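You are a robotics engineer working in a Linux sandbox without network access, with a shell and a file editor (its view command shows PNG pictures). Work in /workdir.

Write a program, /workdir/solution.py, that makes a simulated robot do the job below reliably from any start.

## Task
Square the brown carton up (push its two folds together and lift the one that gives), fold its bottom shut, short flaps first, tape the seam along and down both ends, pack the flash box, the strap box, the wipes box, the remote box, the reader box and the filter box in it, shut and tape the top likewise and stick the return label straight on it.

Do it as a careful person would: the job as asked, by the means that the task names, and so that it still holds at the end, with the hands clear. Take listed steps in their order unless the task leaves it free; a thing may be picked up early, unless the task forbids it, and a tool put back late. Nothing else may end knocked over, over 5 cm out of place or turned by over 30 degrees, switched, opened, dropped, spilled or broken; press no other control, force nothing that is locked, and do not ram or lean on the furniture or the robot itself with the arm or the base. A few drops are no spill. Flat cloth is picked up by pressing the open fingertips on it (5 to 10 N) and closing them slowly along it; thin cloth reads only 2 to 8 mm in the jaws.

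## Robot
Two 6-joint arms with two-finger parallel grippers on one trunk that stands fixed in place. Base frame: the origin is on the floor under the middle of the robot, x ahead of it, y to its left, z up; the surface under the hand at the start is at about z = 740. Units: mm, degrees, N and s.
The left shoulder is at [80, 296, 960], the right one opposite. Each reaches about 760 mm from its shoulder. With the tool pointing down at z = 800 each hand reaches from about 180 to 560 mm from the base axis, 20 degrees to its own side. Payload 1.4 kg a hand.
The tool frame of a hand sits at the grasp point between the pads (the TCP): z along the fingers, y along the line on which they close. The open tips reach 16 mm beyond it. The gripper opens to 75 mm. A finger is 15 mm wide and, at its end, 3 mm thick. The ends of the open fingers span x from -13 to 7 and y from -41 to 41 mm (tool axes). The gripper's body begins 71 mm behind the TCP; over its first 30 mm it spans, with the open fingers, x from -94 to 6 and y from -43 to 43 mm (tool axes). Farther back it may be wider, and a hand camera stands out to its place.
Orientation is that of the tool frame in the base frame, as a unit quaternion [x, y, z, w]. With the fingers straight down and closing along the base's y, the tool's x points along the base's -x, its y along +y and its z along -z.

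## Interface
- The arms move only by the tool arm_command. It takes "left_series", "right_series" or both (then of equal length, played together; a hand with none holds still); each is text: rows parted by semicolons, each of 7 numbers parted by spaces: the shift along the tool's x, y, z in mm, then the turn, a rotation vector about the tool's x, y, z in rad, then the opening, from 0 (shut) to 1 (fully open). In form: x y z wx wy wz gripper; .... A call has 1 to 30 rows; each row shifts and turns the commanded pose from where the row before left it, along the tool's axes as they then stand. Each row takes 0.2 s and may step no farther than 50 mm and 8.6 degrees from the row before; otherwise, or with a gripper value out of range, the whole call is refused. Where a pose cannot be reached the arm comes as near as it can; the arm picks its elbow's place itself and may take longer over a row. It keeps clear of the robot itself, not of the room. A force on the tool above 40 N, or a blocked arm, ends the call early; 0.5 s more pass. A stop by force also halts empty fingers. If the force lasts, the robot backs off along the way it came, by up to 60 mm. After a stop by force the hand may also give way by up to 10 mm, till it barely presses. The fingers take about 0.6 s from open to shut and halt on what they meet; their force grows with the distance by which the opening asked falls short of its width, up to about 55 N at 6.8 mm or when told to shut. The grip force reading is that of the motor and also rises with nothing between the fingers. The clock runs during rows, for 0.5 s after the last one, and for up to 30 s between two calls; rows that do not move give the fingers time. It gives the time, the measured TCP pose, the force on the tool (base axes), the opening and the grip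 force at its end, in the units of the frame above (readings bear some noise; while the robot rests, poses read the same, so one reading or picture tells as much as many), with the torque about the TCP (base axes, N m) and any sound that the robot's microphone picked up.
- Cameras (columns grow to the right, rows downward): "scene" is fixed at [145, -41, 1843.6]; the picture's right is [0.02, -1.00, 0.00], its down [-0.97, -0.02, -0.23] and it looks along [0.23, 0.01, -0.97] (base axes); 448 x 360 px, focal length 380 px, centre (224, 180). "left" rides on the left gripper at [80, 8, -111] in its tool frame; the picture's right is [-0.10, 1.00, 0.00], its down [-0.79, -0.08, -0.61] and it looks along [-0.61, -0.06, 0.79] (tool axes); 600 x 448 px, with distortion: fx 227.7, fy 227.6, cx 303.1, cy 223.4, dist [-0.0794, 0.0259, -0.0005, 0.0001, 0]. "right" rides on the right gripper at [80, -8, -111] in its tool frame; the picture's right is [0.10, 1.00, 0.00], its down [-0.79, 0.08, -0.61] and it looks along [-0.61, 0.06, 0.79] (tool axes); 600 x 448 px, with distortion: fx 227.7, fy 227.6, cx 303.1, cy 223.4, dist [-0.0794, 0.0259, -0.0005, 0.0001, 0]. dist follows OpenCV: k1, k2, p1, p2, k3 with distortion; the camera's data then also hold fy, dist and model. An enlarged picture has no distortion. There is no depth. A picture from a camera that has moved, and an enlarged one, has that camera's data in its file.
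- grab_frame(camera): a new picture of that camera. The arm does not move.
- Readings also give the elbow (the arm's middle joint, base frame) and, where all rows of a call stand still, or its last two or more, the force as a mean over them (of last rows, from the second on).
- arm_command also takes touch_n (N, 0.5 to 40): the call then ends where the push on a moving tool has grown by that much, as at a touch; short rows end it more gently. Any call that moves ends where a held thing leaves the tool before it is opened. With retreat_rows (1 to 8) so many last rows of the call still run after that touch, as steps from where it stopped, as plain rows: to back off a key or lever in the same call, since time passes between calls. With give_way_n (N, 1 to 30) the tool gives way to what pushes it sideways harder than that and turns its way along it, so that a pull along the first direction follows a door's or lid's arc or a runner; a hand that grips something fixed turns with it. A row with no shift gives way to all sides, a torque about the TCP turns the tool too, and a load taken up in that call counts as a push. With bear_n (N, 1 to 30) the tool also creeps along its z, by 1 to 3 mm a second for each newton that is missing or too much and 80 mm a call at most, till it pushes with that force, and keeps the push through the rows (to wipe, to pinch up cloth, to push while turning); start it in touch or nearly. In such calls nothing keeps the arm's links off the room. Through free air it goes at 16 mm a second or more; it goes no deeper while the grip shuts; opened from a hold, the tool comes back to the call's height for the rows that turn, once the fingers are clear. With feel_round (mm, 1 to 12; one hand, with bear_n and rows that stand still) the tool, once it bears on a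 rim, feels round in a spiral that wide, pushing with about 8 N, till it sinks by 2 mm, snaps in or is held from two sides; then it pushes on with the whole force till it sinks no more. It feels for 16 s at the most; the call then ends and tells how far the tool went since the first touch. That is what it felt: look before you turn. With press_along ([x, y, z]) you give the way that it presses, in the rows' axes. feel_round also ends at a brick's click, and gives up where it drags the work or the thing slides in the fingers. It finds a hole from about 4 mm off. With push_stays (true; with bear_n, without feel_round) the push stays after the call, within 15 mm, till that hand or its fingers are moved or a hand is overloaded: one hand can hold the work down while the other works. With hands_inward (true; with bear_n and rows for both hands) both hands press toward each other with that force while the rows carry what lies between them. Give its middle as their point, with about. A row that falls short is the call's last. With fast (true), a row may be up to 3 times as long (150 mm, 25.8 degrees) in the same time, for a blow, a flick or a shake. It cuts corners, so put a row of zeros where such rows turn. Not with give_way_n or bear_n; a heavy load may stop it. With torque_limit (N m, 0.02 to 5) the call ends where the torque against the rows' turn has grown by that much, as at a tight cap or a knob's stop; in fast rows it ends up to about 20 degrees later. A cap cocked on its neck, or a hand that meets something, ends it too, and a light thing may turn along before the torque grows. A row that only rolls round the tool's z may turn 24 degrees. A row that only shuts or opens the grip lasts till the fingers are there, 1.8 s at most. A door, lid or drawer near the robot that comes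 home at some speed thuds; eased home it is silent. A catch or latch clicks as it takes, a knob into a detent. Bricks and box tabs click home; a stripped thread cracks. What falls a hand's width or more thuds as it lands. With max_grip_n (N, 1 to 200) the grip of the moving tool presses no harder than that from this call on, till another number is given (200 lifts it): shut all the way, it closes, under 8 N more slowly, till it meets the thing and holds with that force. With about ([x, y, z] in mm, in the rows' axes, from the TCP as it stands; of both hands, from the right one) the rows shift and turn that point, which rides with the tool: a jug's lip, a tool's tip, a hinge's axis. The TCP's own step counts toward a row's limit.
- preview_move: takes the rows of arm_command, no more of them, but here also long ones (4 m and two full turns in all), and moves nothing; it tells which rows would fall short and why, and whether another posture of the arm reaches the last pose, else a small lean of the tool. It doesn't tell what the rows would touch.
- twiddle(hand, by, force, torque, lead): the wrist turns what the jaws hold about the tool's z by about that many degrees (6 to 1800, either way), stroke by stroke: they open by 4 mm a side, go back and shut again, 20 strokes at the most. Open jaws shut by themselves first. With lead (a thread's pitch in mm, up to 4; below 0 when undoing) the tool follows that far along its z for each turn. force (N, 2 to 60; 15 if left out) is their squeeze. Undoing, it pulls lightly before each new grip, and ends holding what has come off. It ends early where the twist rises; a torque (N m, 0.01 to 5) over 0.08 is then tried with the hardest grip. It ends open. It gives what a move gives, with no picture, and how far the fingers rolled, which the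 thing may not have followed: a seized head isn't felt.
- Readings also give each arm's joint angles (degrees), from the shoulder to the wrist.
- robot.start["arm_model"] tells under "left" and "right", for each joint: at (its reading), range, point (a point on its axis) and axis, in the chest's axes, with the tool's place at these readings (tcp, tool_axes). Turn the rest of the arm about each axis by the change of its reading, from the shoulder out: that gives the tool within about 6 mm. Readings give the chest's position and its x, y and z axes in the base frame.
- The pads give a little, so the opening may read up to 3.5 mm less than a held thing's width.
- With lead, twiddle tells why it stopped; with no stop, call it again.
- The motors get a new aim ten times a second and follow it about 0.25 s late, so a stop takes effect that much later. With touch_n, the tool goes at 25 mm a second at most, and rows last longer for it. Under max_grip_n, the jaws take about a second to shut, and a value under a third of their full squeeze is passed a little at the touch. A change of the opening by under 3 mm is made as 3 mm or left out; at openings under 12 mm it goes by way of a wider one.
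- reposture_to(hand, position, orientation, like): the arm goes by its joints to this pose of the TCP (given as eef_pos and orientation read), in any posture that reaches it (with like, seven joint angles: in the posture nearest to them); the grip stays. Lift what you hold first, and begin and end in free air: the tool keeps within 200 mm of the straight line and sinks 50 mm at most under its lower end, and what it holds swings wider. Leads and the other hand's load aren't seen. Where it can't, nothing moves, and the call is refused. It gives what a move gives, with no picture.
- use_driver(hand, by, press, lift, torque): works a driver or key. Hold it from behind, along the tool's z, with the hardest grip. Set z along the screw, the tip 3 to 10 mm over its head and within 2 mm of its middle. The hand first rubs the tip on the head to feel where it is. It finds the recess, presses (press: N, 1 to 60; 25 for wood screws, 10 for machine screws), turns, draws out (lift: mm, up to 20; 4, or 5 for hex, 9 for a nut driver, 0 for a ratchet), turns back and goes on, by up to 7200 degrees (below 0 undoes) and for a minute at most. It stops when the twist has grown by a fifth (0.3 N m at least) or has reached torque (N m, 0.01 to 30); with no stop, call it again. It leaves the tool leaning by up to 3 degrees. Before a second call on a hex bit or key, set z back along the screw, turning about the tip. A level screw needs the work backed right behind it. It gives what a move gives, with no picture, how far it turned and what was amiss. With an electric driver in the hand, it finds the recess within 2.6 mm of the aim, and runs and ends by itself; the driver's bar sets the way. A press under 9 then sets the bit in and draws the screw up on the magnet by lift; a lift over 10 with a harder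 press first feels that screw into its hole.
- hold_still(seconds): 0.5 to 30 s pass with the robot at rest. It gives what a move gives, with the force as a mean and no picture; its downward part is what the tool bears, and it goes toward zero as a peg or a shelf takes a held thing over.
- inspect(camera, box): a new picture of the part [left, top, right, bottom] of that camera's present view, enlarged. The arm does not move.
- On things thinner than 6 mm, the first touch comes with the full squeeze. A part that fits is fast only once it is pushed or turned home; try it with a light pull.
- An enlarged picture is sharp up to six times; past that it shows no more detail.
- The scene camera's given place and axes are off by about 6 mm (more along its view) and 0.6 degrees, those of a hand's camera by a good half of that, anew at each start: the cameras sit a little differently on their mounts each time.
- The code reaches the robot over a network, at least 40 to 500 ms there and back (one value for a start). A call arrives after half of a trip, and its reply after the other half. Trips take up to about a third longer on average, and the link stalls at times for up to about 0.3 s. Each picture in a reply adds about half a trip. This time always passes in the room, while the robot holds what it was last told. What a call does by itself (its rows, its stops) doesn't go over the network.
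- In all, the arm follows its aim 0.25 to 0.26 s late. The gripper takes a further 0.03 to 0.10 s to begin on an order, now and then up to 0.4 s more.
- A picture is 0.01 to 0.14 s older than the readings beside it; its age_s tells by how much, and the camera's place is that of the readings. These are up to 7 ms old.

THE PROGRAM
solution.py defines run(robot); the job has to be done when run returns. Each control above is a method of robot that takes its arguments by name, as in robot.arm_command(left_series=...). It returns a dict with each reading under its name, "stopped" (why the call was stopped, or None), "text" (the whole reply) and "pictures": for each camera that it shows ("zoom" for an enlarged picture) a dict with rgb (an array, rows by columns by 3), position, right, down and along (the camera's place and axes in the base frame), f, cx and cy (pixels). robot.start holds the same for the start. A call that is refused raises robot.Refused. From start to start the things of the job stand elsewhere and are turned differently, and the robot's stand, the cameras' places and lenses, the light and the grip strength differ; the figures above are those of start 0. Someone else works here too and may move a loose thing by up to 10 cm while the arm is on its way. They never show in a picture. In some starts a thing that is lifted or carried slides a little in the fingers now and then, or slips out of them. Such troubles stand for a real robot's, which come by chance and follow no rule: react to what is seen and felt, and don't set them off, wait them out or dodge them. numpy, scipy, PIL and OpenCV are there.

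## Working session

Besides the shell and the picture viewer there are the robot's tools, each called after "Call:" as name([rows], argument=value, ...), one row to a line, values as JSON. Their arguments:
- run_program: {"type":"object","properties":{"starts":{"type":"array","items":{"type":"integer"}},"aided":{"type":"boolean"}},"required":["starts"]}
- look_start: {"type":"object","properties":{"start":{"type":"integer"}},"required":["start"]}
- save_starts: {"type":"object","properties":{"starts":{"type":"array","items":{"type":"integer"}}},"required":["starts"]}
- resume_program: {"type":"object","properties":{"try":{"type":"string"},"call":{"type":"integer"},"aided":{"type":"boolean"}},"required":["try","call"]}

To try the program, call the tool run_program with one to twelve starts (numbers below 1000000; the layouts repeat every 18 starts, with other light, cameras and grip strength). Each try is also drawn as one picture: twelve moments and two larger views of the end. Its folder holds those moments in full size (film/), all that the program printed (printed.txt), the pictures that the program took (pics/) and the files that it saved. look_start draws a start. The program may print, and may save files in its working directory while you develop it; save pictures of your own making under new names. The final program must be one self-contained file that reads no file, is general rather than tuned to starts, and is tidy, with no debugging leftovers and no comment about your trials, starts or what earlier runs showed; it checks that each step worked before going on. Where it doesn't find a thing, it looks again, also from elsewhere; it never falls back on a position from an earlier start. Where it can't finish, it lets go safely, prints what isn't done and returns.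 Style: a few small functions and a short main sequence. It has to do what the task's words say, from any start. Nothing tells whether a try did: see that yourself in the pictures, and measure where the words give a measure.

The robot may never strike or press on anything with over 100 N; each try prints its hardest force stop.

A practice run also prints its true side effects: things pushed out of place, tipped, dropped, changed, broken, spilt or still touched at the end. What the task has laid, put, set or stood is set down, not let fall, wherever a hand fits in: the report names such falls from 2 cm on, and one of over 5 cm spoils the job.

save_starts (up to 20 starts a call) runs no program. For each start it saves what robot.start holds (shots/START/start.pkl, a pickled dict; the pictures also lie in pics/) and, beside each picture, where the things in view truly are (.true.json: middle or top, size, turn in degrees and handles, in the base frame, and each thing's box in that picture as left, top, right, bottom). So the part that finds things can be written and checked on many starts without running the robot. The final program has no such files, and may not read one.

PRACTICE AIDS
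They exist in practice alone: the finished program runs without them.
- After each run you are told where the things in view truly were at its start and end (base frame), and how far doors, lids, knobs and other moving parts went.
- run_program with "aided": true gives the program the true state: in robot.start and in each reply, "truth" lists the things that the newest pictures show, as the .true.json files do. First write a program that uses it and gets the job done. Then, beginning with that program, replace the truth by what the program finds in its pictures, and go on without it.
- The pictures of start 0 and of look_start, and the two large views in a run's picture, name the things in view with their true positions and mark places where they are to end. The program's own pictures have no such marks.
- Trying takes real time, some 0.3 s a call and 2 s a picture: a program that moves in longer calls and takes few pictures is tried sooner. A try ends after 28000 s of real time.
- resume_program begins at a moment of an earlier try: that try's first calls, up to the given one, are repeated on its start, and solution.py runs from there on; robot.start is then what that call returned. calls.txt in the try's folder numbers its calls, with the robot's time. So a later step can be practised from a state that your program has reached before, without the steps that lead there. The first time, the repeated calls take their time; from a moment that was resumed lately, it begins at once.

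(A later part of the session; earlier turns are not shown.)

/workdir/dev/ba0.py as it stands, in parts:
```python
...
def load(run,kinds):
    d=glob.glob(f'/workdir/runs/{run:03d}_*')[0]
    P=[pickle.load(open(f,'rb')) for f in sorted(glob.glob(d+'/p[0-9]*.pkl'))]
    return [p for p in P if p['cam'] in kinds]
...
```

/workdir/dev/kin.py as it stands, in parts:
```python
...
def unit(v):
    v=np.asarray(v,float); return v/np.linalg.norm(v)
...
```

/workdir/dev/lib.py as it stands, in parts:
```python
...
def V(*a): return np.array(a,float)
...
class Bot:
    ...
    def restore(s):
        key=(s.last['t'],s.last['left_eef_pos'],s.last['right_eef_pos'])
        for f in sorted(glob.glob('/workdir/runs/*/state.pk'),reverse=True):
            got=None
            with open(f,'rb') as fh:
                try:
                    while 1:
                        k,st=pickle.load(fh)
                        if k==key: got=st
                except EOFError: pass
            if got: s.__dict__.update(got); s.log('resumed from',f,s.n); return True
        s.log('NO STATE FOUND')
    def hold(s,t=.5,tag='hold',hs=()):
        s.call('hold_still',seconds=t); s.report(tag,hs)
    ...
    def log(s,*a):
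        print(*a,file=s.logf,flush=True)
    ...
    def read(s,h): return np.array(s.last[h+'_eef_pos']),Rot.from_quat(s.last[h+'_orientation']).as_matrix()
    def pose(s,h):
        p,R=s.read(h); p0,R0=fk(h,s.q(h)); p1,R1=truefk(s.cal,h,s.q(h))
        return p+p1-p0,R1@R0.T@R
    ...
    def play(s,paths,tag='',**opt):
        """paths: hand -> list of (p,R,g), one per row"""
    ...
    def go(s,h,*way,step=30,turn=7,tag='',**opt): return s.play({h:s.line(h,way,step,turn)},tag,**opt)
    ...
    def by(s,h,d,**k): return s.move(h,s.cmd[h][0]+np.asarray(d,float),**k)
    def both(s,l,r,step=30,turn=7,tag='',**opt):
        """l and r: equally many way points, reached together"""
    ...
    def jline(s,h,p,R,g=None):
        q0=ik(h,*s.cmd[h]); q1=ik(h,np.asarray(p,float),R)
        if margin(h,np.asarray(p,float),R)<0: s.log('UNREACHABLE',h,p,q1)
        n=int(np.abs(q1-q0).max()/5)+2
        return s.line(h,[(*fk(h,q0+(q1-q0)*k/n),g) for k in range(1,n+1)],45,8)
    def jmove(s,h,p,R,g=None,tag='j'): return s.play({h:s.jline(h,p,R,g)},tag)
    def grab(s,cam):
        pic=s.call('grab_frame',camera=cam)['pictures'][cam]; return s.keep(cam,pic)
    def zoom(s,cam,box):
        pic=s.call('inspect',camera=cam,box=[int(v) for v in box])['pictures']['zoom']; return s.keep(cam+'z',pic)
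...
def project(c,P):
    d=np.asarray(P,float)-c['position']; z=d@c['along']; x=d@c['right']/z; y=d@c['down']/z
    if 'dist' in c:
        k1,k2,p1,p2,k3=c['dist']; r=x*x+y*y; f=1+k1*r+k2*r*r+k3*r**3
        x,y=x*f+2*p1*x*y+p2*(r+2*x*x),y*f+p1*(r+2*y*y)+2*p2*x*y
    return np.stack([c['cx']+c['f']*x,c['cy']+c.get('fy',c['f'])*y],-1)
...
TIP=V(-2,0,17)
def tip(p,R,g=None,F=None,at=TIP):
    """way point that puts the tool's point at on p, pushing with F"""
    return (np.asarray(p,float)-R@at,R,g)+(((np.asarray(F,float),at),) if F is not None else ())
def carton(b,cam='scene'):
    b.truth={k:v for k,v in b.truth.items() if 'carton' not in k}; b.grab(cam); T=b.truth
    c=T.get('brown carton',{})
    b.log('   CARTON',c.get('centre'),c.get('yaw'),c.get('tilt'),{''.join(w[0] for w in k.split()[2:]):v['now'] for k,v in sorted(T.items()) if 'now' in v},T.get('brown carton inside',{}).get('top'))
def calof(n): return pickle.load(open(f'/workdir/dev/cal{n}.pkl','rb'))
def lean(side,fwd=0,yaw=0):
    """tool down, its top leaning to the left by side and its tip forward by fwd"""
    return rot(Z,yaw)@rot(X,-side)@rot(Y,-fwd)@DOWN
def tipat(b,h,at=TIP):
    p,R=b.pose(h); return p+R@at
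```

```bash
cd /workdir; W=200 tools/l
```

```text
/workdir/runs/014_start0
#1 t=3.1 l tip[386.5 122.5 832.3] e[1.4 0.5 2.3] r[0.1 -0.4 0.1] F[2.1 1.1 0.5] w0.0 q[16 25 109 33 68 23] 
#1 t=3.1 r tip[383.5 -267.5 828.7] e[-1.3 0.6 -1.2] r[-0.3 0.5 -0.2] F[0.9 0.8 -0.2] w0.0 q[-1 10 129 21 80 7] 
#2 t=4.8 l tip[385.7 121.8 762.] e[0.6 -0.2 2.] r[0.1 -0.3 0.1] F[0.1 -0.3 0.5] w0.0 q[16 35 114 19 68 23] 
#2 t=4.8 r tip[385.3 -269. 760.8] e[0.3 -0.9 0.9] r[-0.3 0. -0.3] F[0.3 0.4 0.5] w0.0 q[-1 21 134 4 80 7] 
#3 t=6.8 l tip[385.3 121.8 744.2] e[0.3 -0.2 0.] r[0.1 -0.1 0.] F[0.7 -0.8 0.2] w0.0 q[16 38 114 16 68 23] row 6 (left hand): TOUCH 
#4 t=8.6 r tip[385. -267.6 746.5] e[0. 0.5 0.] r[-0.3 0.2 -0.] F[-0.2 0.4 -0.8] w0.0 q[-1 24 134 1 80 7] row 6 (right hand): TOUCH 
 CARTON [400.0, 5.0, 742.0] -90.0 0 {'bbf': 0.0, 'bw': 178.0, 'fbf': 0.0, 'lbf': 0.0, 'ltf': 0.0, 'lw': 2.0} [355.0, 5.0, 818.0]
#6 t=9.9 l tip[384.7 122.3 743.3] e[-0.5 0.4 -0.8] r[0.5 0. 0.] F[-0.8 0.1 2.3] w0.0 q[16 38 114 16 68 23] 
#6 t=9.9 r tip[385.3 -268. 747.6] e[0.4 -0.3 -1.8] r[-0.3 0.1 -0.1] F[0.3 -1. -0.8] w0.0 q[-1 24 134 1 80 7] 
#7 t=11.6 r tip[383.6 -251.7 748.3] e[-1.3 0.2 -1.2] r[0.2 0.3 0.1] F[1.6 -4.2 -1.5] w0.0 q[2 24 135 1 80 10] 
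 CARTON [400.0, 7.0, 742.0] -90.0 0 {'bbf': 0.0, 'bw': 178.0, 'fbf': 0.0, 'lbf': 0.0, 'ltf': 0.0, 'lw': 2.0} [356.0, 7.0, 819.0]
#9 t=13.2 l tip[384.6 120.9 744.] e[-0.2 -1.5 0.4] r[0.1 -0.1 -0.2] F[0.2 5.6 3.8] w0.0 q[16 38 114 16 68 23] 
#9 t=13.2 r tip[380.9 -251.4 759.8] e[-2.6 0.3 -3.4] r[-0.1 0.5 0.2] F[-0.9 -3. -0.4] w0.0 q[2 21 135 4 80 10] 
 CARTON [399.0, 7.0, 745.0] -91.0 2 {'bbf': 0.0, 'bw': 178.0, 'fbf': 0.0, 'lbf': 0.0, 'ltf': 0.0, 'lw': 2.0} [355.0, 9.0, 822.0]
#11 t=14.4 l tip[384.4 120.4 744.2] e[-0.4 -2. 0.6] r[0. -0. -0.2] F[-0.5 6.3 2.5] w0.0 q[16 38 114 16 67 23] 
#11 t=14.4 r tip[380.2 -250.1 765.] e[-3.2 1.5 -3.2] r[0.1 0.5 0.3] F[-1.1 -5.5 0.6] w0.0 q[2 20 134 5 80 10] 
 CARTON [399.0, 7.0, 747.0] -91.0 2 {'bbf': 0.0, 'bw': 178.0, 'fbf': 0.0, 'lbf': 0.0, 'ltf': 0.0, 'lw': 2.0} [355.0, 11.0, 824.0]
#13 t=15.6 l tip[384.3 119.7 744.4] e[-0.5 -2.6 0.8] r[-0.1 -0.1 -0.3] F[-1. 7.5 2.4] w0.0 q[16 38 114 16 67 23] 
#13 t=15.6 r tip[380.1 -249.6 765.3] e[-3.3 2. -2.9] r[0.2 0.5 0.3] F[0.3 -7.9 0.1] w0.0 q[2 20 134 5 80 10] 
 CARTON [399.0, 7.0, 747.0] -91.0 3 {'bbf': 0.0, 'bw': 178.0, 'fbf': 0.0, 'lbf': 0.0, 'ltf': 0.0, 'lw': 2.0} [355.0, 11.0, 824.0]
#15 t=16.9 l tip[384.1 119.2 744.7] e[-0.7 -3.1 1.1] r[-0.1 -0.1 -0.6] F[1.2 10.2 2.9] w0.0 q[16 38 114 16 67 23] 
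#15 t=16.9 r tip[380.9 -248.9 766.3] e[-2.5 2.6 -1.9] r[0.3 0.7 0.4] F[0.2 -9.7 0.1] w0.0 q[2 20 134 5 80 10] 
 CARTON [399.0, 7.0, 747.0] -91.0 3 {'bbf': 0.0, 'bw': 178.0, 'fbf': 0.0, 'lbf': 0.0, 'ltf': 0.0, 'lw': 2.0} [355.0, 11.0, 824.0]
#17 t=18.4 l tip[383.7 118.3 744.9] e[-1.1 -3.9 1.3] r[-0.3 -0.2 -0.8] F[-1. 13.2 4.2] w0.0 q[17 38 114 16 67 23] 
#17 t=18.4 r tip[380.7 -248.2 766.8] e[-2.7 3.2 -1.5] r[0.5 0.7 0.5] F[-1.2 -12.3 0.2] w0.0 q[2 20 134 5 80 10] 
 CARTON [399.0, 7.0, 747.0] -90.0 3 {'bbf': 0.0, 'bw': 178.0, 'fbf': 0.0, 'lbf': 0.0, 'ltf': 0.0, 'lw': 2.0} [355.0, 11.0, 824.0]
#19 t=19.8 l tip[383.7 117.7 745.5] e[-1.1 -4.5 1.9] r[-0.5 -0.3 -0.9] F[0.6 15.1 3.2] w0.0 q[17 38 114 16 67 23] 
#19 t=19.8 r tip[380.8 -247.2 767.3] e[-2.6 4.2 -1.] r[0.6 0.5 0.7] F[0.3 -15.7 0.3] w0.0 q[2 20 134 5 80 10] 
 CARTON [400.0, 7.0, 747.0] -90.0 3 {'bbf': 0.0, 'bw': 178.0, 'fbf': 0.0, 'lbf': 0.0, 'ltf': 0.0, 'lw': 2.0} [355.0, 11.0, 824.0]
```

```bash
cd /workdir/dev; cat >> lib.py <<'E'
def tipzoom(b,h,r=50):
    return b.zoom(h,[303-r*1.33,205-r,303+r*1.33,205+r])
E
cat > exp.py <<'E'
from calib import *
def run(robot):
    b=Bot(robot,calof(0)); x=385
    RL,RR=lean(25,5),lean(-10,20)
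    tipzoom(b,'left'); tipzoom(b,'right')
    L=b.cmd['left'][0]+RL@TIP; R=b.cmd['right'][0]+RR@TIP
    for F,dz in((20,0),(24,0),(28,0),(32,0)):
        b.both([tip(L,RL,0,V(0,-F,-3))],[tip(R+dz*Z,RR,0,V(0,F,0))],step=5); carton(b)
        if b.truth.get('brown carton left wall',{}).get('now',0)>5: break
    tipzoom(b,'left'); tipzoom(b,'right')
E
```

```text
(no output)
```

Call:
resume_program(try="014_start0", call=19, aided=true)

```text
start 0: the program crashed; ended at 23 s after 5 calls; force stops 0; side effects: rt carton left is still touched; picture: runs/015_start0/film.png
truly, at the start (base frame, mm): brown carton middle [400.0, 5.0, 742.0], turned -90.0 degrees; flash box middle [530.0, 314.0, 764.0], turned -90.0 degrees; brown carton inside top [355.0, 5.0, 818.0], turned -90.0 degrees; strap box middle [530.0, 224.0, 760.0], turned -90.0 degrees; wipes box middle [325.0, 314.0, 758.0], turned -90.0 degrees; remote box middle [317.0, 224.0, 757.0], turned -90.0 degrees; reader box middle [420.0, 224.0, 755.0], turned -90.0 degrees; filter box middle [425.0, 314.0, 754.0], turned -90.0 degrees; return label middle [474.0, -510.0, 815.0], turned -90.0 degrees; brown carton front bottom flap middle [311.0, 5.0, 742.0], turned to 0.0 degrees (shut 90.0, open 0.0); brown carton left bottom flap middle [315.0, 40.0, 748.0], turned to 0.0 degrees (shut 90.0, open 0.0); brown carton back bottom flap middle [311.0, -145.0, 751.0], turned to 0.0 degrees (shut 90.0, open 0.0); brown carton left wall middle [400.0, 40.0, 748.0], turned to 2.0 degrees (shut 90.0, open 0.0); brown carton back wall middle [400.0, -145.0, 751.0], turned to 178.0 degrees (shut 90.0, open 0.0); loan tray middle [425.0, 270.0, 746.0], turned -90.0 degrees; brown carton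 front top flap middle [489.0, 5.0, 742.0], turned to 0.0 degrees (shut 90.0, open 0.0)
truly, at the end (base frame, mm): brown carton middle [408.0, 4.0, 742.0], turned -85.0 degrees; flash box middle [530.0, 314.0, 764.0], turned -90.0 degrees; brown carton inside top [364.0, 1.0, 818.0], turned -85.0 degrees; strap box middle [530.0, 224.0, 760.0], turned -90.0 degrees; wipes box middle [325.0, 314.0, 758.0], turned -90.0 degrees; remote box middle [317.0, 224.0, 757.0], turned -90.0 degrees; reader box middle [420.0, 224.0, 755.0], turned -90.0 degrees; filter box middle [425.0, 314.0, 754.0], turned -90.0 degrees; return label middle [474.0, -510.0, 815.0], turned -90.0 degrees; brown carton left wall middle [405.0, 39.0, 748.0], turned to 2.0 degrees (shut 90.0, open 0.0); brown carton right wall middle [423.0, -180.0, 744.0], turned to 2.0 degrees (shut 90.0, open 0.0); brown carton right bottom flap middle [338.0, -187.0, 744.0], turned to 0.1 degrees (shut 90.0, open 0.0); brown carton left bottom flap middle [321.0, 33.0, 749.0], turned to -0.4 degrees (shut 90.0, open 0.0); red tape gun middle [425.0, -355.0, 769.0], turned 10.0 degrees; brown carton back wall middle [420.0, -145.0, 751.0], turned to 178.0 degrees (shut 90.0, open 0.0); brown carton back bottom flap middle [331.0, -152.0, 751.0], turned to 0.0 degrees (shut 90.0, open 0.0)
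truly, parts that move: brown carton front bottom flap turns from 90 (shut) to 0 (open) degrees: 0 at the start, 0 to 0 on the way, 0 at the end; brown carton left bottom flap turns from 90 (shut) to 0 (open) degrees: 0 at the start, -0.4 to 0 on the way, -0.4 at the end; brown carton back bottom flap turns from 90 (shut) to 0 (open) degrees: 0 at the start, 0 to 0 on the way, 0 at the end; brown carton left wall turns from 90 (shut) to 0 (open) degrees: 2 at the start, 2 to 2 on the way, 2 at the end; brown carton back wall turns from 90 (shut) to 0 (open) degrees: 178 at the start, 178 to 178 on the way, 178 at the end; brown carton front top flap turns from 90 (shut) to 0 (open) degrees: 0 at the start, 0 to 0 on the way, 0 at the end; brown carton left top flap turns from 90 (shut) to 0 (open) degrees: 0 at the start, 0 to 0 on the way, 0 at the end; brown carton right wall turns from 90 (shut) to 0 (open) degrees: 2 at the start, 2 to 2 on the way, 2 at the end
Traceback (most recent call last):
  File "solution.py", line 3, in run
    def run(robot): exp.run(robot)
                    ~~~~~~~^^^^^^^
  File "/workdir/dev/exp.py", line 8, in run
    b.both([tip(L,RL,0,V(0,-F,-3))],[tip(R+dz*Z,RR,0,V(0,F,0))],step=5); carton(b)
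    ~~~~~~^^^^^^^^^^^^^^^^^^^^^^^^^^^^^^^^^^^^^^^^^^^^^^^^^^^^^^^^^^^^^
  File "/workdir/dev/lib.py", line 120, in both
    return s.play(out,tag,**opt)
           ~~~~~~^^^^^^^^^^^^^^^
  File "/workdir/dev/lib.py", line 86, in play
    r=s.call('arm_command',**k,**opt)
  File "/workdir/dev/lib.py", line 46, in call
    r=getattr(s.r,name)(**k); s.n+=1
Refused: row 1 steps farther than a row can; nothing moved
```

```bash
cd /workdir; W=200 tools/l; tools/pm.py -c 2 -k leftz,rightz -g .6
```

```text
/workdir/runs/015_start0
NO STATE FOUND
#3 t=22.6 l tip[383.9 122.3 744.5] e[0. 0. 0.] r[0. 0. 0.] F[0.4 -0.6 -0.2] w0.0 q[17 37 115 15 69 24] row 7 (right hand): the arm was blocked; the commanded pose is now the measured one 
#3 t=22.6 r tip[407.1 -260.4 782.3] e[0. 0. 0.] r[0. 0. 0.] F[-0.4 0.3 -0.4] w0.0 q[2 17 135 0 84 9] row 7 (right hand): the arm was blocked; the commanded pose is now the measured one 
 CARTON [409.0, 6.0, 742.0] -86.0 0 {'bbf': 0.0, 'bw': 178.0, 'lbf': -0.4, 'lw': 2.0, 'rbf': 0.1, 'rw': 2.0} [364.0, 3.0, 819.0]
/workdir/runs/015_start0 (966, 360) 2
```

View /workdir/pics/m.png

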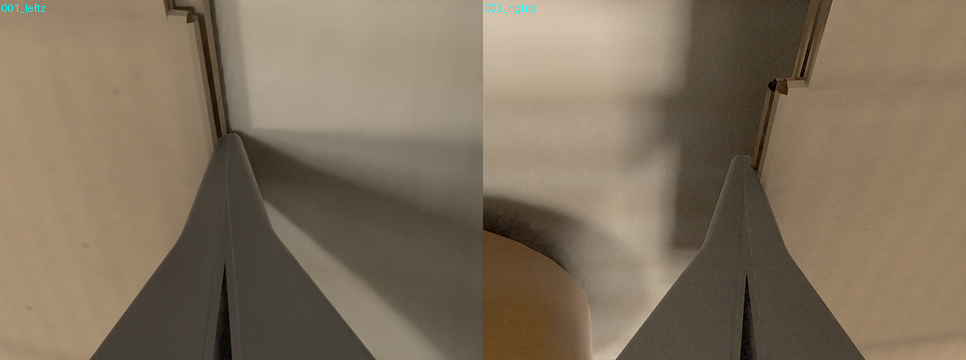

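```bash
cd /workdir; tail -4 runs/014_start0/calls.txt | cut -c1-150; head -3 runs/015_start0/calls.txt | cut -c1-150; python3 - <<'E'
import pickle,sys
sys.path.insert(0,'dev')
f=open('runs/014_start0/state.pk','rb')
try:
    while 1: k,st=pickle.load(f)
except EOFError: print(k,st['n'])
c=pickle.load(open('runs/015_start0/p001_leftz.pkl','rb'))['state']; print(c['t'],c['left_eef_pos'],c['right_eef_pos'])
E
```

```text
18 18.6 s grab_frame
19 19.8 s arm_command
20 20.0 s grab_frame
21 20.3 s grab_frame
1 3.1 s arm_command
2 4.8 s arm_command
3 6.8 s arm_command
(19.8, [380.9, 119.5, 757.8], [372.3, -250.6, 778.6]) 19
19.8 [381.0, 119.4, 757.6] [372.6, -250.5, 778.3]
```

```bash
cd /workdir/dev; python3 - <<'E'
s=open('lib.py').read()
s=s.replace("if k==key: got=st","if abs(k[0]-key[0])<.25 and np.abs(np.r_[k[1],k[2]]-np.r_[key[1],key[2]]).max()<1.5 and (not os.path.exists('/workdir/dev/from') or open('/workdir/dev/from').read().strip() in f): got=st")
s=s.replace("s.log('NO STATE FOUND')","raise SystemExit('NO STATE FOUND')")
open('lib.py','w').write(s)
E
```

```text
(no output)
```

Call:
resume_program(try="014_start0", call=19, aided=true)

```text
start 0: the program ran to its end; ended at 27 s after 12 calls; force stops 0; side effects: rt carton left is still touched; picture: runs/016_start0/film.png
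truly, at the start (base frame, mm): brown carton middle [400.0, 5.0, 742.0], turned -90.0 degrees; flash box middle [530.0, 314.0, 764.0], turned -90.0 degrees; brown carton inside top [355.0, 5.0, 818.0], turned -90.0 degrees; strap box middle [530.0, 224.0, 760.0], turned -90.0 degrees; wipes box middle [325.0, 314.0, 758.0], turned -90.0 degrees; remote box middle [317.0, 224.0, 757.0], turned -90.0 degrees; reader box middle [420.0, 224.0, 755.0], turned -90.0 degrees; filter box middle [425.0, 314.0, 754.0], turned -90.0 degrees; return label middle [474.0, -510.0, 815.0], turned -90.0 degrees; brown carton front bottom flap middle [311.0, 5.0, 742.0], turned to 0.0 degrees (shut 90.0, open 0.0); brown carton left bottom flap middle [315.0, 40.0, 748.0], turned to 0.0 degrees (shut 90.0, open 0.0); brown carton back bottom flap middle [311.0, -145.0, 751.0], turned to 0.0 degrees (shut 90.0, open 0.0); brown carton left wall middle [400.0, 40.0, 748.0], turned to 2.0 degrees (shut 90.0, open 0.0); brown carton back wall middle [400.0, -145.0, 751.0], turned to 178.0 degrees (shut 90.0, open 0.0); loan tray middle [425.0, 270.0, 746.0], turned -90.0 degrees; brown carton front top flap middle [489.0, 5.0, 742.0], turned to 0.0 degrees (shut 90.0, open 0.0)
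truly, at the end (base frame, mm): brown carton middle [398.0, 4.0, 742.0], turned -90.0 degrees; flash box middle [530.0, 314.0, 764.0], turned -90.0 degrees; brown carton inside top [354.0, 4.0, 819.0], turned -90.0 degrees; strap box middle [530.0, 224.0, 760.0], turned -90.0 degrees; wipes box middle [325.0, 314.0, 758.0], turned -90.0 degrees; remote box middle [317.0, 224.0, 757.0], turned -90.0 degrees; reader box middle [420.0, 224.0, 755.0], turned -90.0 degrees; filter box middle [425.0, 314.0, 754.0], turned -90.0 degrees; return label middle [474.0, -510.0, 815.0], turned -90.0 degrees; brown carton right wall middle [398.0, -181.0, 744.0], turned to 2.0 degrees (shut 90.0, open 0.0); brown carton left wall middle [398.0, 39.0, 748.0], turned to 2.0 degrees (shut 90.0, open 0.0); brown carton right bottom flap middle [313.0, -181.0, 744.0], turned to -0.1 degrees (shut 90.0, open 0.0); brown carton left bottom flap middle [313.0, 39.0, 748.0], turned to 0.0 degrees (shut 90.0, open 0.0); brown carton back wall middle [398.0, -146.0, 751.0], turned to 178.0 degrees (shut 90.0, open 0.0); red tape gun middle [425.0, -355.0, 769.0], turned 10.0 degrees; brown carton back bottom flap middle [309.0, -146.0, 751.0], turned to 0.0 degrees (shut 90.0, open 0.0)
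truly, parts that move: brown carton front bottom flap turns from 90 (shut) to 0 (open) degrees: 0 at the start, 0 to 0 on the way, 0 at the end; brown carton left bottom flap turns from 90 (shut) to 0 (open) degrees: 0 at the start, 0 to 0 on the way, 0 at the end; brown carton back bottom flap turns from 90 (shut) to 0 (open) degrees: 0 at the start, 0 to 0 on the way, 0 at the end; brown carton left wall turns from 90 (shut) to 0 (open) degrees: 2 at the start, 2 to 2 on the way, 2 at the end; brown carton back wall turns from 90 (shut) to 0 (open) degrees: 178 at the start, 178 to 178 on the way, 178 at the end; brown carton front top flap turns from 90 (shut) to 0 (open) degrees: 0 at the start, 0 to 0 on the way, 0 at the end; brown carton right wall turns from 90 (shut) to 0 (open) degrees: 2 at the start, 2 to 2 on the way, 2 at the end; brown carton right bottom flap turns from 90 (shut) to 0 (open) degrees: -0 at the start, -0.1 to -0 on the way, -0.1 at the end
```

```bash
cd /workdir; W=200 tools/l
```

```text
/workdir/runs/016_start0
resumed from /workdir/runs/014_start0/state.pk 19
#22 t=21.4 l tip[383.3 116.4 745.9] e[-1.4 -5.7 2.3] r[-0.8 -0.1 -1.1] F[-0.3 19.1 2.3] w0.0 q[17 38 114 16 67 23] 
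#22 t=21.4 r tip[381.5 -246.1 768.] e[-2. 5.3 -0.3] r[0.8 0.5 0.8] F[1. -19.5 0.2] w0.0 q[2 20 134 6 80 10] 
 CARTON [400.0, 7.0, 748.0] -90.0 3 {'bw': 178.0, 'lbf': 0.0, 'ltf': 0.0, 'lw': 2.0, 'rbf': -0.0, 'rw': 2.0} [355.0, 11.0, 824.0]
#24 t=22.9 l tip[383.5 115.5 746.3] e[-1.2 -6.6 2.7] r[-0.9 -0.2 -1.2] F[-0.4 23. 2.3] w0.0 q[17 38 114 16 66 23] 
#24 t=22.9 r tip[381.5 -245.1 768.3] e[-1.9 6.2 -0.] r[1. 0.4 1.2] F[-0.7 -22.8 0.6] w0.0 q[2 20 134 5 79 10] 
 CARTON [400.0, 7.0, 748.0] -90.0 3 {'bw': 178.0, 'lbf': 0.0, 'ltf': 0.0, 'lw': 2.0, 'rbf': -0.0, 'rw': 2.0} [355.0, 11.0, 824.0]
#26 t=24.3 l tip[383.2 114.3 746.9] e[-1.5 -7.8 3.2] r[-1.2 -0.3 -1.3] F[-0.6 27.8 4.3] w0.0 q[17 38 114 16 66 23] 
#26 t=24.3 r tip[380.7 -243.8 768.1] e[-2.7 7.4 -0.2] r[1.3 0.4 1.6] F[1. -26.5 0.8] w0.0 q[2 20 134 5 79 10] 
 CARTON [400.0, 7.0, 748.0] -90.0 3 {'bw': 178.0, 'lbf': 0.0, 'ltf': 0.0, 'lw': 2.0, 'rbf': -0.0, 'rw': 2.0} [355.0, 11.0, 824.0]
#28 t=26.0 l tip[383.7 121.6 744.6] e[0. 0. 0.] r[0. 0. 0.] F[0.3 -0.1 0.4] w0.0 q[17 38 113 17 69 22] row 2 (right hand): the arm was blocked; the commanded pose is now the measured one 
#28 t=26.0 r tip[379.3 -260.9 765.] e[0. 0. 0.] r[0. 0. 0.] F[-0.5 -0.2 0.9] w0.0 q[2 20 134 6 83 8] row 2 (right hand): the arm was blocked; the commanded pose is now the measured one 
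 CARTON [398.0, 4.0, 742.0] -90.0 0 {'bbf': 0.0, 'bw': 178.0, 'lbf': 0.0, 'lw': 2.0, 'rbf': -0.1, 'rw': 2.0} [354.0, 5.0, 819.0]
```

```bash
cd /workdir/dev; cat >> lib.py <<'E'
def zoomat(b,h,P,r=40):
    p,R=b.pose(h); s=1 if h=='left' else -1
    c=dict(position=p+R@V(80,8*s,-111),right=R@unit(V(-.1*s,1,0)),down=R@unit(V(-.79,-.08*s,-.61)),along=R@unit(V(-.61,-.06*s,.79)),f=227.7,cx=303,cy=223,dist=[-0.0794,0.0259,0,0,0])
    u,v=project(c,P); u=np.clip(u,r*1.33,600-r*1.33); v=np.clip(v,r,448-r)
    return b.zoom(h,[u-r*1.33,v-r,u+r*1.33,v+r])
def wall(b):
    T=b.truth
    for n,f in(('left',lambda a:a),('right',lambda a:a),('back',lambda a:180-a)):
        if f'brown carton {n} wall' in T: return f(T[f'brown carton {n} wall']['now'])
    return 0
E
cat > exp.py <<'E'
from calib import *
def run(robot):
    b=Bot(robot,calof(0)); x=368
    RL,RR=lean(42,10),lean(-42,28)
    b.play({'left':b.jline('left',*tip(V(420,140,830),lean(0,35),0)),'right':b.jline('right',*tip(V(x,-268,830),RR,0))})
    b.go('left',tip(V(420,140,756),lean(0,35))); zoomat(b,'left',V(349,115,744)); b.by('left',70*Z)
    b.jmove('left',*tip(V(x,122,830),RL,0))
    b.both([tip(V(x,122,758),RL)],[tip(V(x,-268,758),RR)],step=15)
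    b.by('left',-30*Z,touch_n=4,step=5); b.by('right',-30*Z,touch_n=4,step=5)
    L,R=tipat(b,'left'),tipat(b,'right'); carton(b)
    b.both([tip(L,RL,0,-2*Z)],[tip(R+2*Z,RR)])
    for dz in (7,5,3,1.5):
        b.go('right',tip(R+dz*Z,RR),tip(V(x,-252,R[2]+dz),RR,0,V(0,3,0)),step=4)
        C=tipat(b,'right')
        b.both([tip(L,RL,0,V(0,-15,-3))],[tip(C+5*Z,RR,0,V(0,15,0))],step=5); carton(b); tipzoom(b,'right',40)
        if dz==7: tipzoom(b,'left',40)
        if wall(b)>3: break
        b.both([tip(L,RL,0,V(0,0,-2))],[tip(C,RR,0,V(0,0,0))],step=5); b.by('right',-12*Y)
E
```

```text
(no output)
```

Call:
run_program(starts=[0], aided=true)

```text
start 0: the program ran to its end; ended at 21 s after 15 calls; force stops 0; side effects: rt carton is still touched; rt carton back is still touched; picture: runs/017_start0/film.png
truly, at the start (base frame, mm): brown carton middle [400.0, 5.0, 742.0], turned -90.0 degrees; flash box middle [530.0, 314.0, 764.0], turned -90.0 degrees; brown carton inside top [355.0, 5.0, 818.0], turned -90.0 degrees; strap box middle [530.0, 224.0, 760.0], turned -90.0 degrees; wipes box middle [325.0, 314.0, 758.0], turned -90.0 degrees; remote box middle [317.0, 224.0, 757.0], turned -90.0 degrees; reader box middle [420.0, 224.0, 755.0], turned -90.0 degrees; filter box middle [425.0, 314.0, 754.0], turned -90.0 degrees; return label middle [474.0, -510.0, 815.0], turned -90.0 degrees; brown carton front bottom flap middle [311.0, 5.0, 742.0], turned to 0.0 degrees (shut 90.0, open 0.0); brown carton left bottom flap middle [315.0, 40.0, 748.0], turned to 0.0 degrees (shut 90.0, open 0.0); brown carton back bottom flap middle [311.0, -145.0, 751.0], turned to 0.0 degrees (shut 90.0, open 0.0); brown carton left wall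 middle [400.0, 40.0, 748.0], turned to 2.0 degrees (shut 90.0, open 0.0); brown carton back wall middle [400.0, -145.0, 751.0], turned to 178.0 degrees (shut 90.0, open 0.0); loan tray middle [425.0, 270.0, 746.0], turned -90.0 degrees; brown carton front top flap middle [489.0, 5.0, 742.0], turned to 0.0 degrees (shut 90.0, open 0.0)
truly, at the end (base frame, mm): brown carton middle [402.0, 8.0, 742.0], turned -89.0 degrees; flash box middle [530.0, 314.0, 764.0], turned -90.0 degrees; brown carton inside top [358.0, 8.0, 819.0], turned -89.0 degrees; strap box middle [530.0, 224.0, 760.0], turned -90.0 degrees; wipes box middle [325.0, 314.0, 758.0], turned -90.0 degrees; remote box middle [317.0, 224.0, 757.0], turned -90.0 degrees; reader box middle [420.0, 224.0, 755.0], turned -90.0 degrees; filter box middle [425.0, 314.0, 754.0], turned -90.0 degrees; return label middle [474.0, -510.0, 815.0], turned -90.0 degrees; brown carton left wall middle [402.0, 43.0, 751.0], turned to 3.9 degrees (shut 90.0, open 0.0); brown carton left bottom flap middle [317.0, 43.0, 752.0], turned to 0.0 degrees (shut 90.0, open 0.0); brown carton right wall middle [404.0, -177.0, 747.0], turned to 3.9 degrees (shut 90.0, open 0.0); brown carton right bottom flap middle [319.0, -178.0, 748.0], turned to -0.0 degrees (shut 90.0, open 0.0); red tape gun middle [425.0, -355.0, 769.0], turned 10.0 degrees; brown carton back wall middle [403.0, -142.0, 756.0], turned to 176.1 degrees (shut 90.0, open 0.0); brown carton back bottom flap middle [314.0, -142.0, 757.0], turned to 0.0 degrees (shut 90.0, open 0.0)
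truly, parts that move: brown carton front bottom flap turns from 90 (shut) to 0 (open) degrees: 0 at the start, 0 to 0 on the way, 0 at the end; brown carton left bottom flap turns from 90 (shut) to 0 (open) degrees: 0 at the start, 0 to 0 on the way, 0 at the end; brown carton back bottom flap turns from 90 (shut) to 0 (open) degrees: 0 at the start, 0 to 0 on the way, 0 at the end; brown carton left wall turns from 90 (shut) to 0 (open) degrees: 2 at the start, 2 to 3.9 on the way, 3.9 at the end; brown carton back wall turns from 90 (shut) to 0 (open) degrees: 178 at the start, 176.1 to 178 on the way, 176.1 at the end; brown carton front top flap turns from 90 (shut) to 0 (open) degrees: 0 at the start, 0 to 0 on the way, 0 at the end; brown carton left top flap turns from 90 (shut) to 0 (open) degrees: 0 at the start, 0 to 0 on the way, 0 at the end; brown carton right wall turns from 90 (shut) to 0 (open) degrees: 3.9 at the start, 3.9 to 3.9 on the way, 3.9 at the end
```

```bash
cd /workdir; W=200 tools/l; tools/pm.py -c 3 -k leftz,rightz -g .6
```

```text
/workdir/runs/017_start0
#1 t=4.1 l tip[419. 138.8 832.7] e[-1. -1.1 2.7] r[-0.5 -0. -0.2] F[0.8 1.5 1.1] w0.0 q[29 15 125 9 106 28] 
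#1 t=4.1 r tip[368.5 -267.3 830.] e[0.6 0.6 0.] r[0.1 0.4 -0.] F[0.2 0.7 -0.2] w0.0 q[-20 13 139 8 43 4] 
#2 t=5.4 l tip[420.9 138.5 759.2] e[0.9 -1.3 3.2] r[-0.5 -0.1 0.] F[0. -0.4 1.] w0.0 q[29 28 129 -8 106 28] 
#4 t=6.9 l tip[416.7 139.8 823.7] e[-3.2 -0.1 -2.2] r[-0.1 0.3 -0.1] F[0.6 -1.2 -0.3] w0.0 q[29 17 126 7 106 28] 
#5 t=10.0 j l tip[369.6 121. 830.9] e[1.5 -1. 0.9] r[0.1 -0.6 -0.1] F[-2.1 0.3 -0.2] w0.0 q[10 21 126 12 52 25] 
#6 t=11.7 l tip[368.7 121.8 759.7] e[0.7 -0.2 1.7] r[0. -0.1 -0.] F[0.1 0. 0.3] w0.0 q[10 34 129 -4 51 25] 
#6 t=11.7 r tip[369.6 -267.8 759.5] e[1.6 0.2 1.5] r[-0.1 -0. 0.1] F[0. 0.1 1.3] w0.0 q[-20 29 141 -11 43 4] 
#7 t=13.3 l tip[367.2 120.8 748.8] e[-0.8 -1.1 -0.] r[-0.2 0. -0.1] F[0.3 0. -0.4] w0.0 q[10 36 129 -6 51 25] row 4 (left hand): TOUCH 
#8 t=14.9 r tip[368.7 -267.6 748.3] e[0.7 0.4 -0.] r[0.2 0.2 0.] F[0.2 0.2 -0.5] w0.0 q[-20 32 141 -14 43 4] row 4 (right hand): TOUCH 
 CARTON [400.0, 4.0, 742.0] -90.0 0 {'bbf': 0.0, 'bw': 178.0, 'fbf': 0.0, 'lbf': 0.0, 'ltf': 0.0, 'lw': 2.0} [355.0, 4.0, 818.0]
#10 t=16.1 l tip[364.8 123.2 744.8] e[-2.4 2.2 -3.7] r[1. 0.4 0.4] F[-0.5 2. 3.3] w0.0 q[10 36 129 -6 52 25] 
#10 t=16.1 r tip[368.9 -267.1 748.4] e[0.2 0.5 -1.9] r[0.2 0.2 0.] F[-1.1 0.5 -1.2] w0.0 q[-20 32 141 -14 43 4] 
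#11 t=18.0 r tip[368.7 -252.4 755.5] e[0.7 -0.6 0.] r[0.5 0. 0.4] F[0.4 -3.5 0.5] w0.0 q[-17 30 143 -16 44 8] 
#12 t=19.9 l tip[363.1 119.8 746.4] e[-4. -0.9 -2.3] r[0.3 0.4 -0.4] F[-0.6 14.7 2.8] w0.0 q[10 36 129 -6 52 25] 
#12 t=19.9 r tip[369.1 -249.8 762.3] e[0.5 2.3 1.6] r[0.8 -0.6 0.8] F[1.6 -15.4 -1.6] w0.0 q[-17 28 143 -16 43 8] 
 CARTON [402.0, 8.0, 742.0] -89.0 0 {'bbf': 0.0, 'bw': 176.1, 'fbf': 0.0, 'lbf': 0.0, 'ltf': 0.0, 'lw': 3.9} [358.0, 8.0, 819.0]
/workdir/runs/017_start0 (1449, 360) 3
```

View /workdir/pics/m.png

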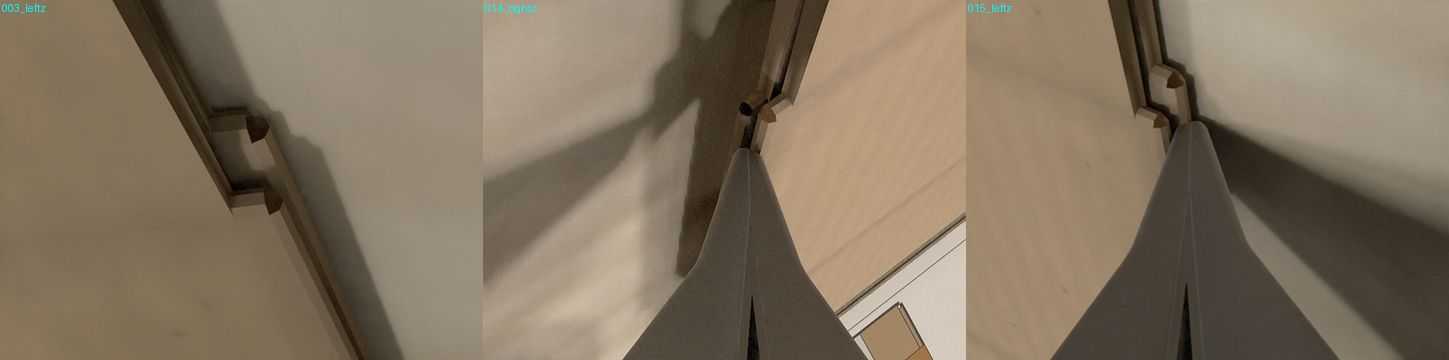

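```bash
cd /workdir/dev; cat > exp.py <<'E'
from calib import *
def run(robot):
    b=Bot(robot); x=368
    RL,RR=lean(42,10),lean(-42,28)
    L=b.cmd['left'][0]+RL@TIP; C=b.cmd['right'][0]+RR@TIP; arc=lambda t:C+150*V(0,np.cos(3.5*D)-np.cos(t*D),np.sin(t*D)-np.sin(3.5*D))
    force=lambda t:np.interp(t,[3.5,10,25,50],[15,10,5,4])
    def to(t0,t1):
        l=[];r=[]
        for t in np.linspace(t0,t1,5)[1:]:
            u=unit(V(0,220+150*np.cos(t*D),-150*np.sin(t*D)))*force(t)
            l.append(tip(L,RL,0,-u*Y-3*Z)); r.append(tip(arc(t),RR,0,u))
        b.both(l,r,step=10); carton(b)
    for t0,t1 in((3.5,10),(10,30),(30,60),(60,90)): to(t0,t1)
    b.grab('right'); b.grab('left')
    b.go('right',tip(arc(90),RR,0,V(0,0,0)),tip(arc(90)+V(0,-60,30),RR),step=10); carton(b); b.hold(3); carton(b)
E
```

```text
(no output)
```

Call:
resume_program(try="017_start0", call=12, aided=true)

```text
start 0: the program ran to its end; ended at 37 s after 14 calls; force stops 0; side effects: rt carton is still touched; rt carton front bottom is still touched; picture: runs/018_start0/film.png
truly, at the start (base frame, mm): brown carton middle [400.0, 5.0, 742.0], turned -90.0 degrees; flash box middle [530.0, 314.0, 764.0], turned -90.0 degrees; brown carton inside top [355.0, 5.0, 818.0], turned -90.0 degrees; strap box middle [530.0, 224.0, 760.0], turned -90.0 degrees; wipes box middle [325.0, 314.0, 758.0], turned -90.0 degrees; remote box middle [317.0, 224.0, 757.0], turned -90.0 degrees; reader box middle [420.0, 224.0, 755.0], turned -90.0 degrees; filter box middle [425.0, 314.0, 754.0], turned -90.0 degrees; return label middle [474.0, -510.0, 815.0], turned -90.0 degrees; brown carton front bottom flap middle [311.0, 5.0, 742.0], turned to 0.0 degrees (shut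 90.0, open 0.0); brown carton left bottom flap middle [315.0, 40.0, 748.0], turned to 0.0 degrees (shut 90.0, open 0.0); brown carton back bottom flap middle [311.0, -145.0, 751.0], turned to 0.0 degrees (shut 90.0, open 0.0); brown carton left wall middle [400.0, 40.0, 748.0], turned to 2.0 degrees (shut 90.0, open 0.0); brown carton back wall middle [400.0, -145.0, 751.0], turned to 178.0 degrees (shut 90.0, open 0.0); loan tray middle [425.0, 270.0, 746.0], turned -90.0 degrees; brown carton front top flap middle [489.0, 5.0, 742.0], turned to 0.0 degrees (shut 90.0, open 0.0)
truly, at the end (base frame, mm): brown carton middle [414.0, 5.0, 742.0], turned -92.0 degrees; flash box middle [530.0, 314.0, 764.0], turned -90.0 degrees; brown carton inside top [369.0, 6.0, 818.0], turned -92.0 degrees; strap box middle [530.0, 224.0, 760.0], turned -90.0 degrees; wipes box middle [325.0, 314.0, 758.0], turned -90.0 degrees; remote box middle [317.0, 224.0, 757.0], turned -90.0 degrees; reader box middle [420.0, 224.0, 755.0], turned -90.0 degrees; filter box middle [425.0, 314.0, 754.0], turned -90.0 degrees; return label middle [474.0, -510.0, 815.0], turned -90.0 degrees; brown carton left bottom flap middle [331.0, 57.0, 788.0], turned to 1.3 degrees (shut 90.0, open 0.0); brown carton left wall middle [416.0, 54.0, 788.0], turned to 34.9 degrees (shut 90.0, open 0.0); brown carton back bottom flap middle [320.0, -115.0, 832.0], turned to 0.0 degrees (shut 90.0, open 0.0); brown carton front bottom flap middle [325.0, 8.0, 742.0], turned to 0.6 degrees (shut 90.0, open 0.0); brown carton back wall middle [409.0, -118.0, 832.0], turned to 145.1 degrees (shut 90.0, open 0.0); brown carton right bottom flap middle [322.0, -164.0, 785.0], turned to -0.0 degrees (shut 90.0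, open 0.0); brown carton right wall middle [407.0, -168.0, 785.0], turned to 34.9 degrees (shut 90.0, open 0.0)
truly, parts that move: brown carton front bottom flap turns from 90 (shut) to 0 (open) degrees: 0 at the start, 0 to 0.6 on the way, 0.6 at the end; brown carton left bottom flap turns from 90 (shut) to 0 (open) degrees: 0 at the start, 0 to 2.1 on the way, 1.3 at the end; brown carton back bottom flap turns from 90 (shut) to 0 (open) degrees: 0 at the start, 0 to 0 on the way, 0 at the end; brown carton left wall turns from 90 (shut) to 0 (open) degrees: 2 at the start, 2 to 90.9 on the way, 34.9 at the end; brown carton back wall turns from 90 (shut) to 0 (open) degrees: 178 at the start, 89.1 to 178 on the way, 145.1 at the end; brown carton front top flap turns from 90 (shut) to 0 (open) degrees: 0 at the start, 0 to 0 on the way, 0 at the end; brown carton left top flap turns from 90 (shut) to 0 (open) degrees: 0 at the start, 0 to 0 on the way, 0 at the end; brown carton right bottom flap turns from 90 (shut) to 0 (open) degrees: -0 at the start, -0 to -0 on the way, -0 at the end
```

```bash
cd /workdir; W=200 tools/l; tools/pm.py -c 4 -s .8
```

```text
/workdir/runs/018_start0
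resumed from /workdir/runs/017_start0/state.pk 12
#13 t=21.5 l tip[363.5 121. 745.7] e[-3.6 0.2 -3.] r[0.5 0.4 -0.3] F[0.1 8.5 1.6] w0.0 q[10 36 129 -6 52 25] 
#13 t=21.5 r tip[368.3 -250.7 773.7] e[-0.3 -0.4 -3.6] r[0.2 0.2 0.5] F[1. -9.7 -1.2] w0.0 q[-17 25 143 -12 44 8] 
 CARTON [401.0, 8.0, 745.0] -90.0 1 {'bbf': 0.0, 'bw': 175.2, 'fbf': 0.0, 'lbf': 0.0, 'ltf': 0.0, 'lw': 4.8} [357.0, 9.0, 822.0]
#15 t=24.1 l tip[363.9 122.2 745.2] e[-3.2 1.4 -3.5] r[0.6 0.4 -0.2] F[0.3 3.9 1.4] w0.0 q[10 36 129 -6 52 25] 
#15 t=24.1 r tip[376.5 -244.5 820.7] e[7.4 -11.3 -5.4] r[-2.6 -0.9 -1.1] F[1.1 -7.9 0.2] w0.0 q[-14 12 143 -4 48 12] 
 CARTON [403.0, 10.0, 759.0] -89.0 9 {'bbf': 0.0, 'bw': 175.2, 'fbf': 0.0, 'lbf': 0.0, 'ltf': 0.0, 'lw': 4.8} [359.0, 21.0, 835.0]
#17 t=26.7 l tip[363.8 123.7 745.1] e[-3.3 2.8 -3.6] r[0.6 0.6 0.] F[-0.2 3.9 1.] w0.0 q[10 36 129 -6 52 25] 
#17 t=26.7 r tip[375.3 -183.7 876.6] e[6.4 -5.5 -4.4] r[-1.7 -0.8 -1.] F[0.5 -3.3 1.3] w0.0 q[-1 0 143 1 54 26] 
 CARTON [405.0, 9.0, 742.0] -90.0 0 {'bbf': 0.0, 'bw': 122.3, 'fbf': 0.0, 'lbf': 0.0, 'ltf': 0.0, 'lw': 57.7, 'rbf': -0.0} [361.0, 8.0, 819.0]
#19 t=29.3 l tip[363.9 123.5 745.] e[-3.2 2.6 -3.7] r[0.6 0.5 0.1] F[-0.4 4.2 3.3] w0.0 q[10 36 129 -6 52 25] 
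#19 t=29.3 r tip[365.3 -100.3 901.9] e[-3.1 2.1 0.6] r[1. 0.4 1.1] F[0.1 -1.9 1.2] w0.0 q[15 -3 141 -1 61 41] 
 CARTON [411.0, 5.0, 743.0] -94.0 1 {'bbf': 0.0, 'bw': 89.1, 'fbf': 0.6, 'lbf': 2.1, 'lw': 90.9, 'rbf': -0.0} [367.0, 7.0, 819.0]
#23 t=32.7 r tip[369.7 -162.8 928.4] e[1.1 -0.1 -2.9] r[-0.2 0.3 0.1] F[0.7 -0.3 -0.6] w0.0 q[2 -8 136 14 54 30] 
 CARTON [414.0, 5.0, 742.0] -92.0 0 {'bbf': 0.0, 'bw': 145.1, 'fbf': 0.6, 'lbf': 1.3, 'lw': 34.9, 'rbf': -0.0, 'rw': 34.9} [369.0, 7.0, 818.0]
 CARTON [414.0, 5.0, 742.0] -92.0 0 {'bbf': 0.0, 'bw': 145.1, 'fbf': 0.6, 'lbf': 1.3, 'lw': 34.9, 'rbf': -0.0, 'rw': 34.9} [369.0, 6.0, 818.0]
/workdir/runs/018_start0 (1540, 576) 8
```

View /workdir/pics/m.png

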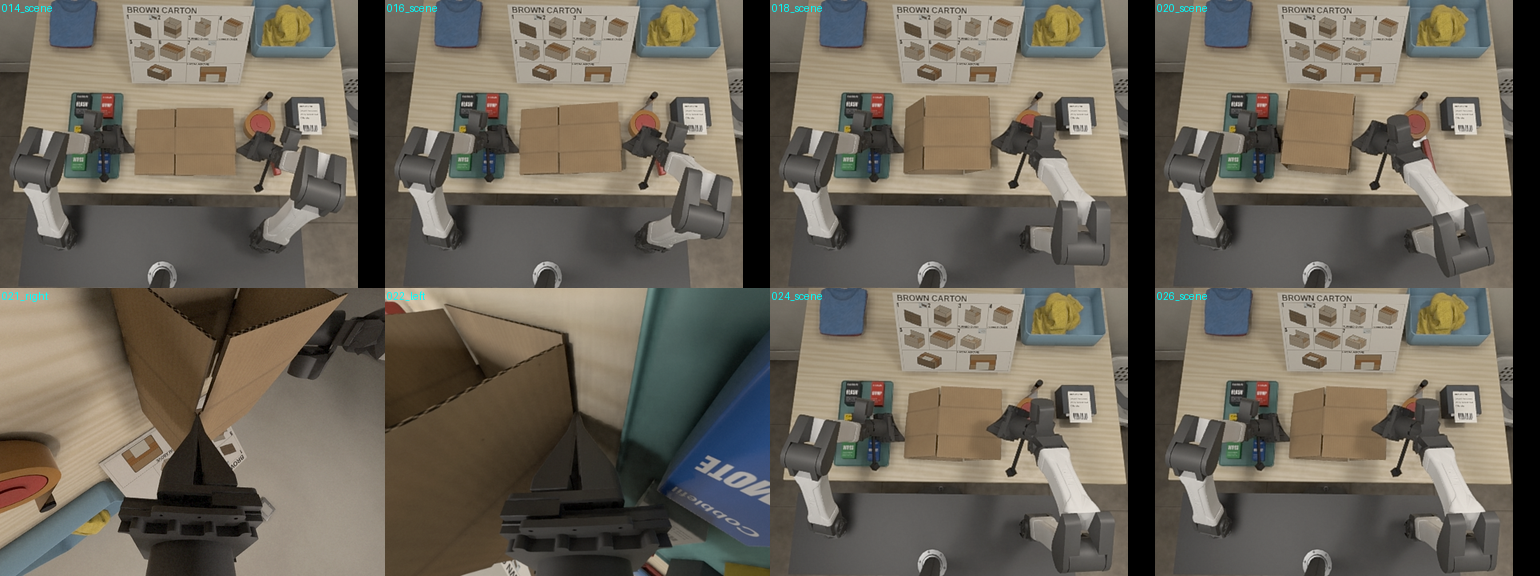

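```bash
cd /workdir/dev; cat > exp.py <<'E'
from calib import *
def run(robot):
    b=Bot(robot); x=368
    RL,RR=lean(42,10),lean(-42,28)
    L=b.cmd['left'][0]+RL@TIP; C=b.cmd['right'][0]+RR@TIP; arc=lambda t:C+150*V(0,-np.cos(t*D),np.sin(t*D)-1)
    for t in(100,110):
        b.go('right',tip(arc(t),RR,0,V(0,3,-3)),step=10); carton(b)
    b.go('right',tip(arc(110),RR,0,V(0,0,0))); carton(b)
    for t in(95,80,65,50,35):
        b.go('right',tip(arc(t),RR),step=10); carton(b)
E
```

```text
(no output)
```

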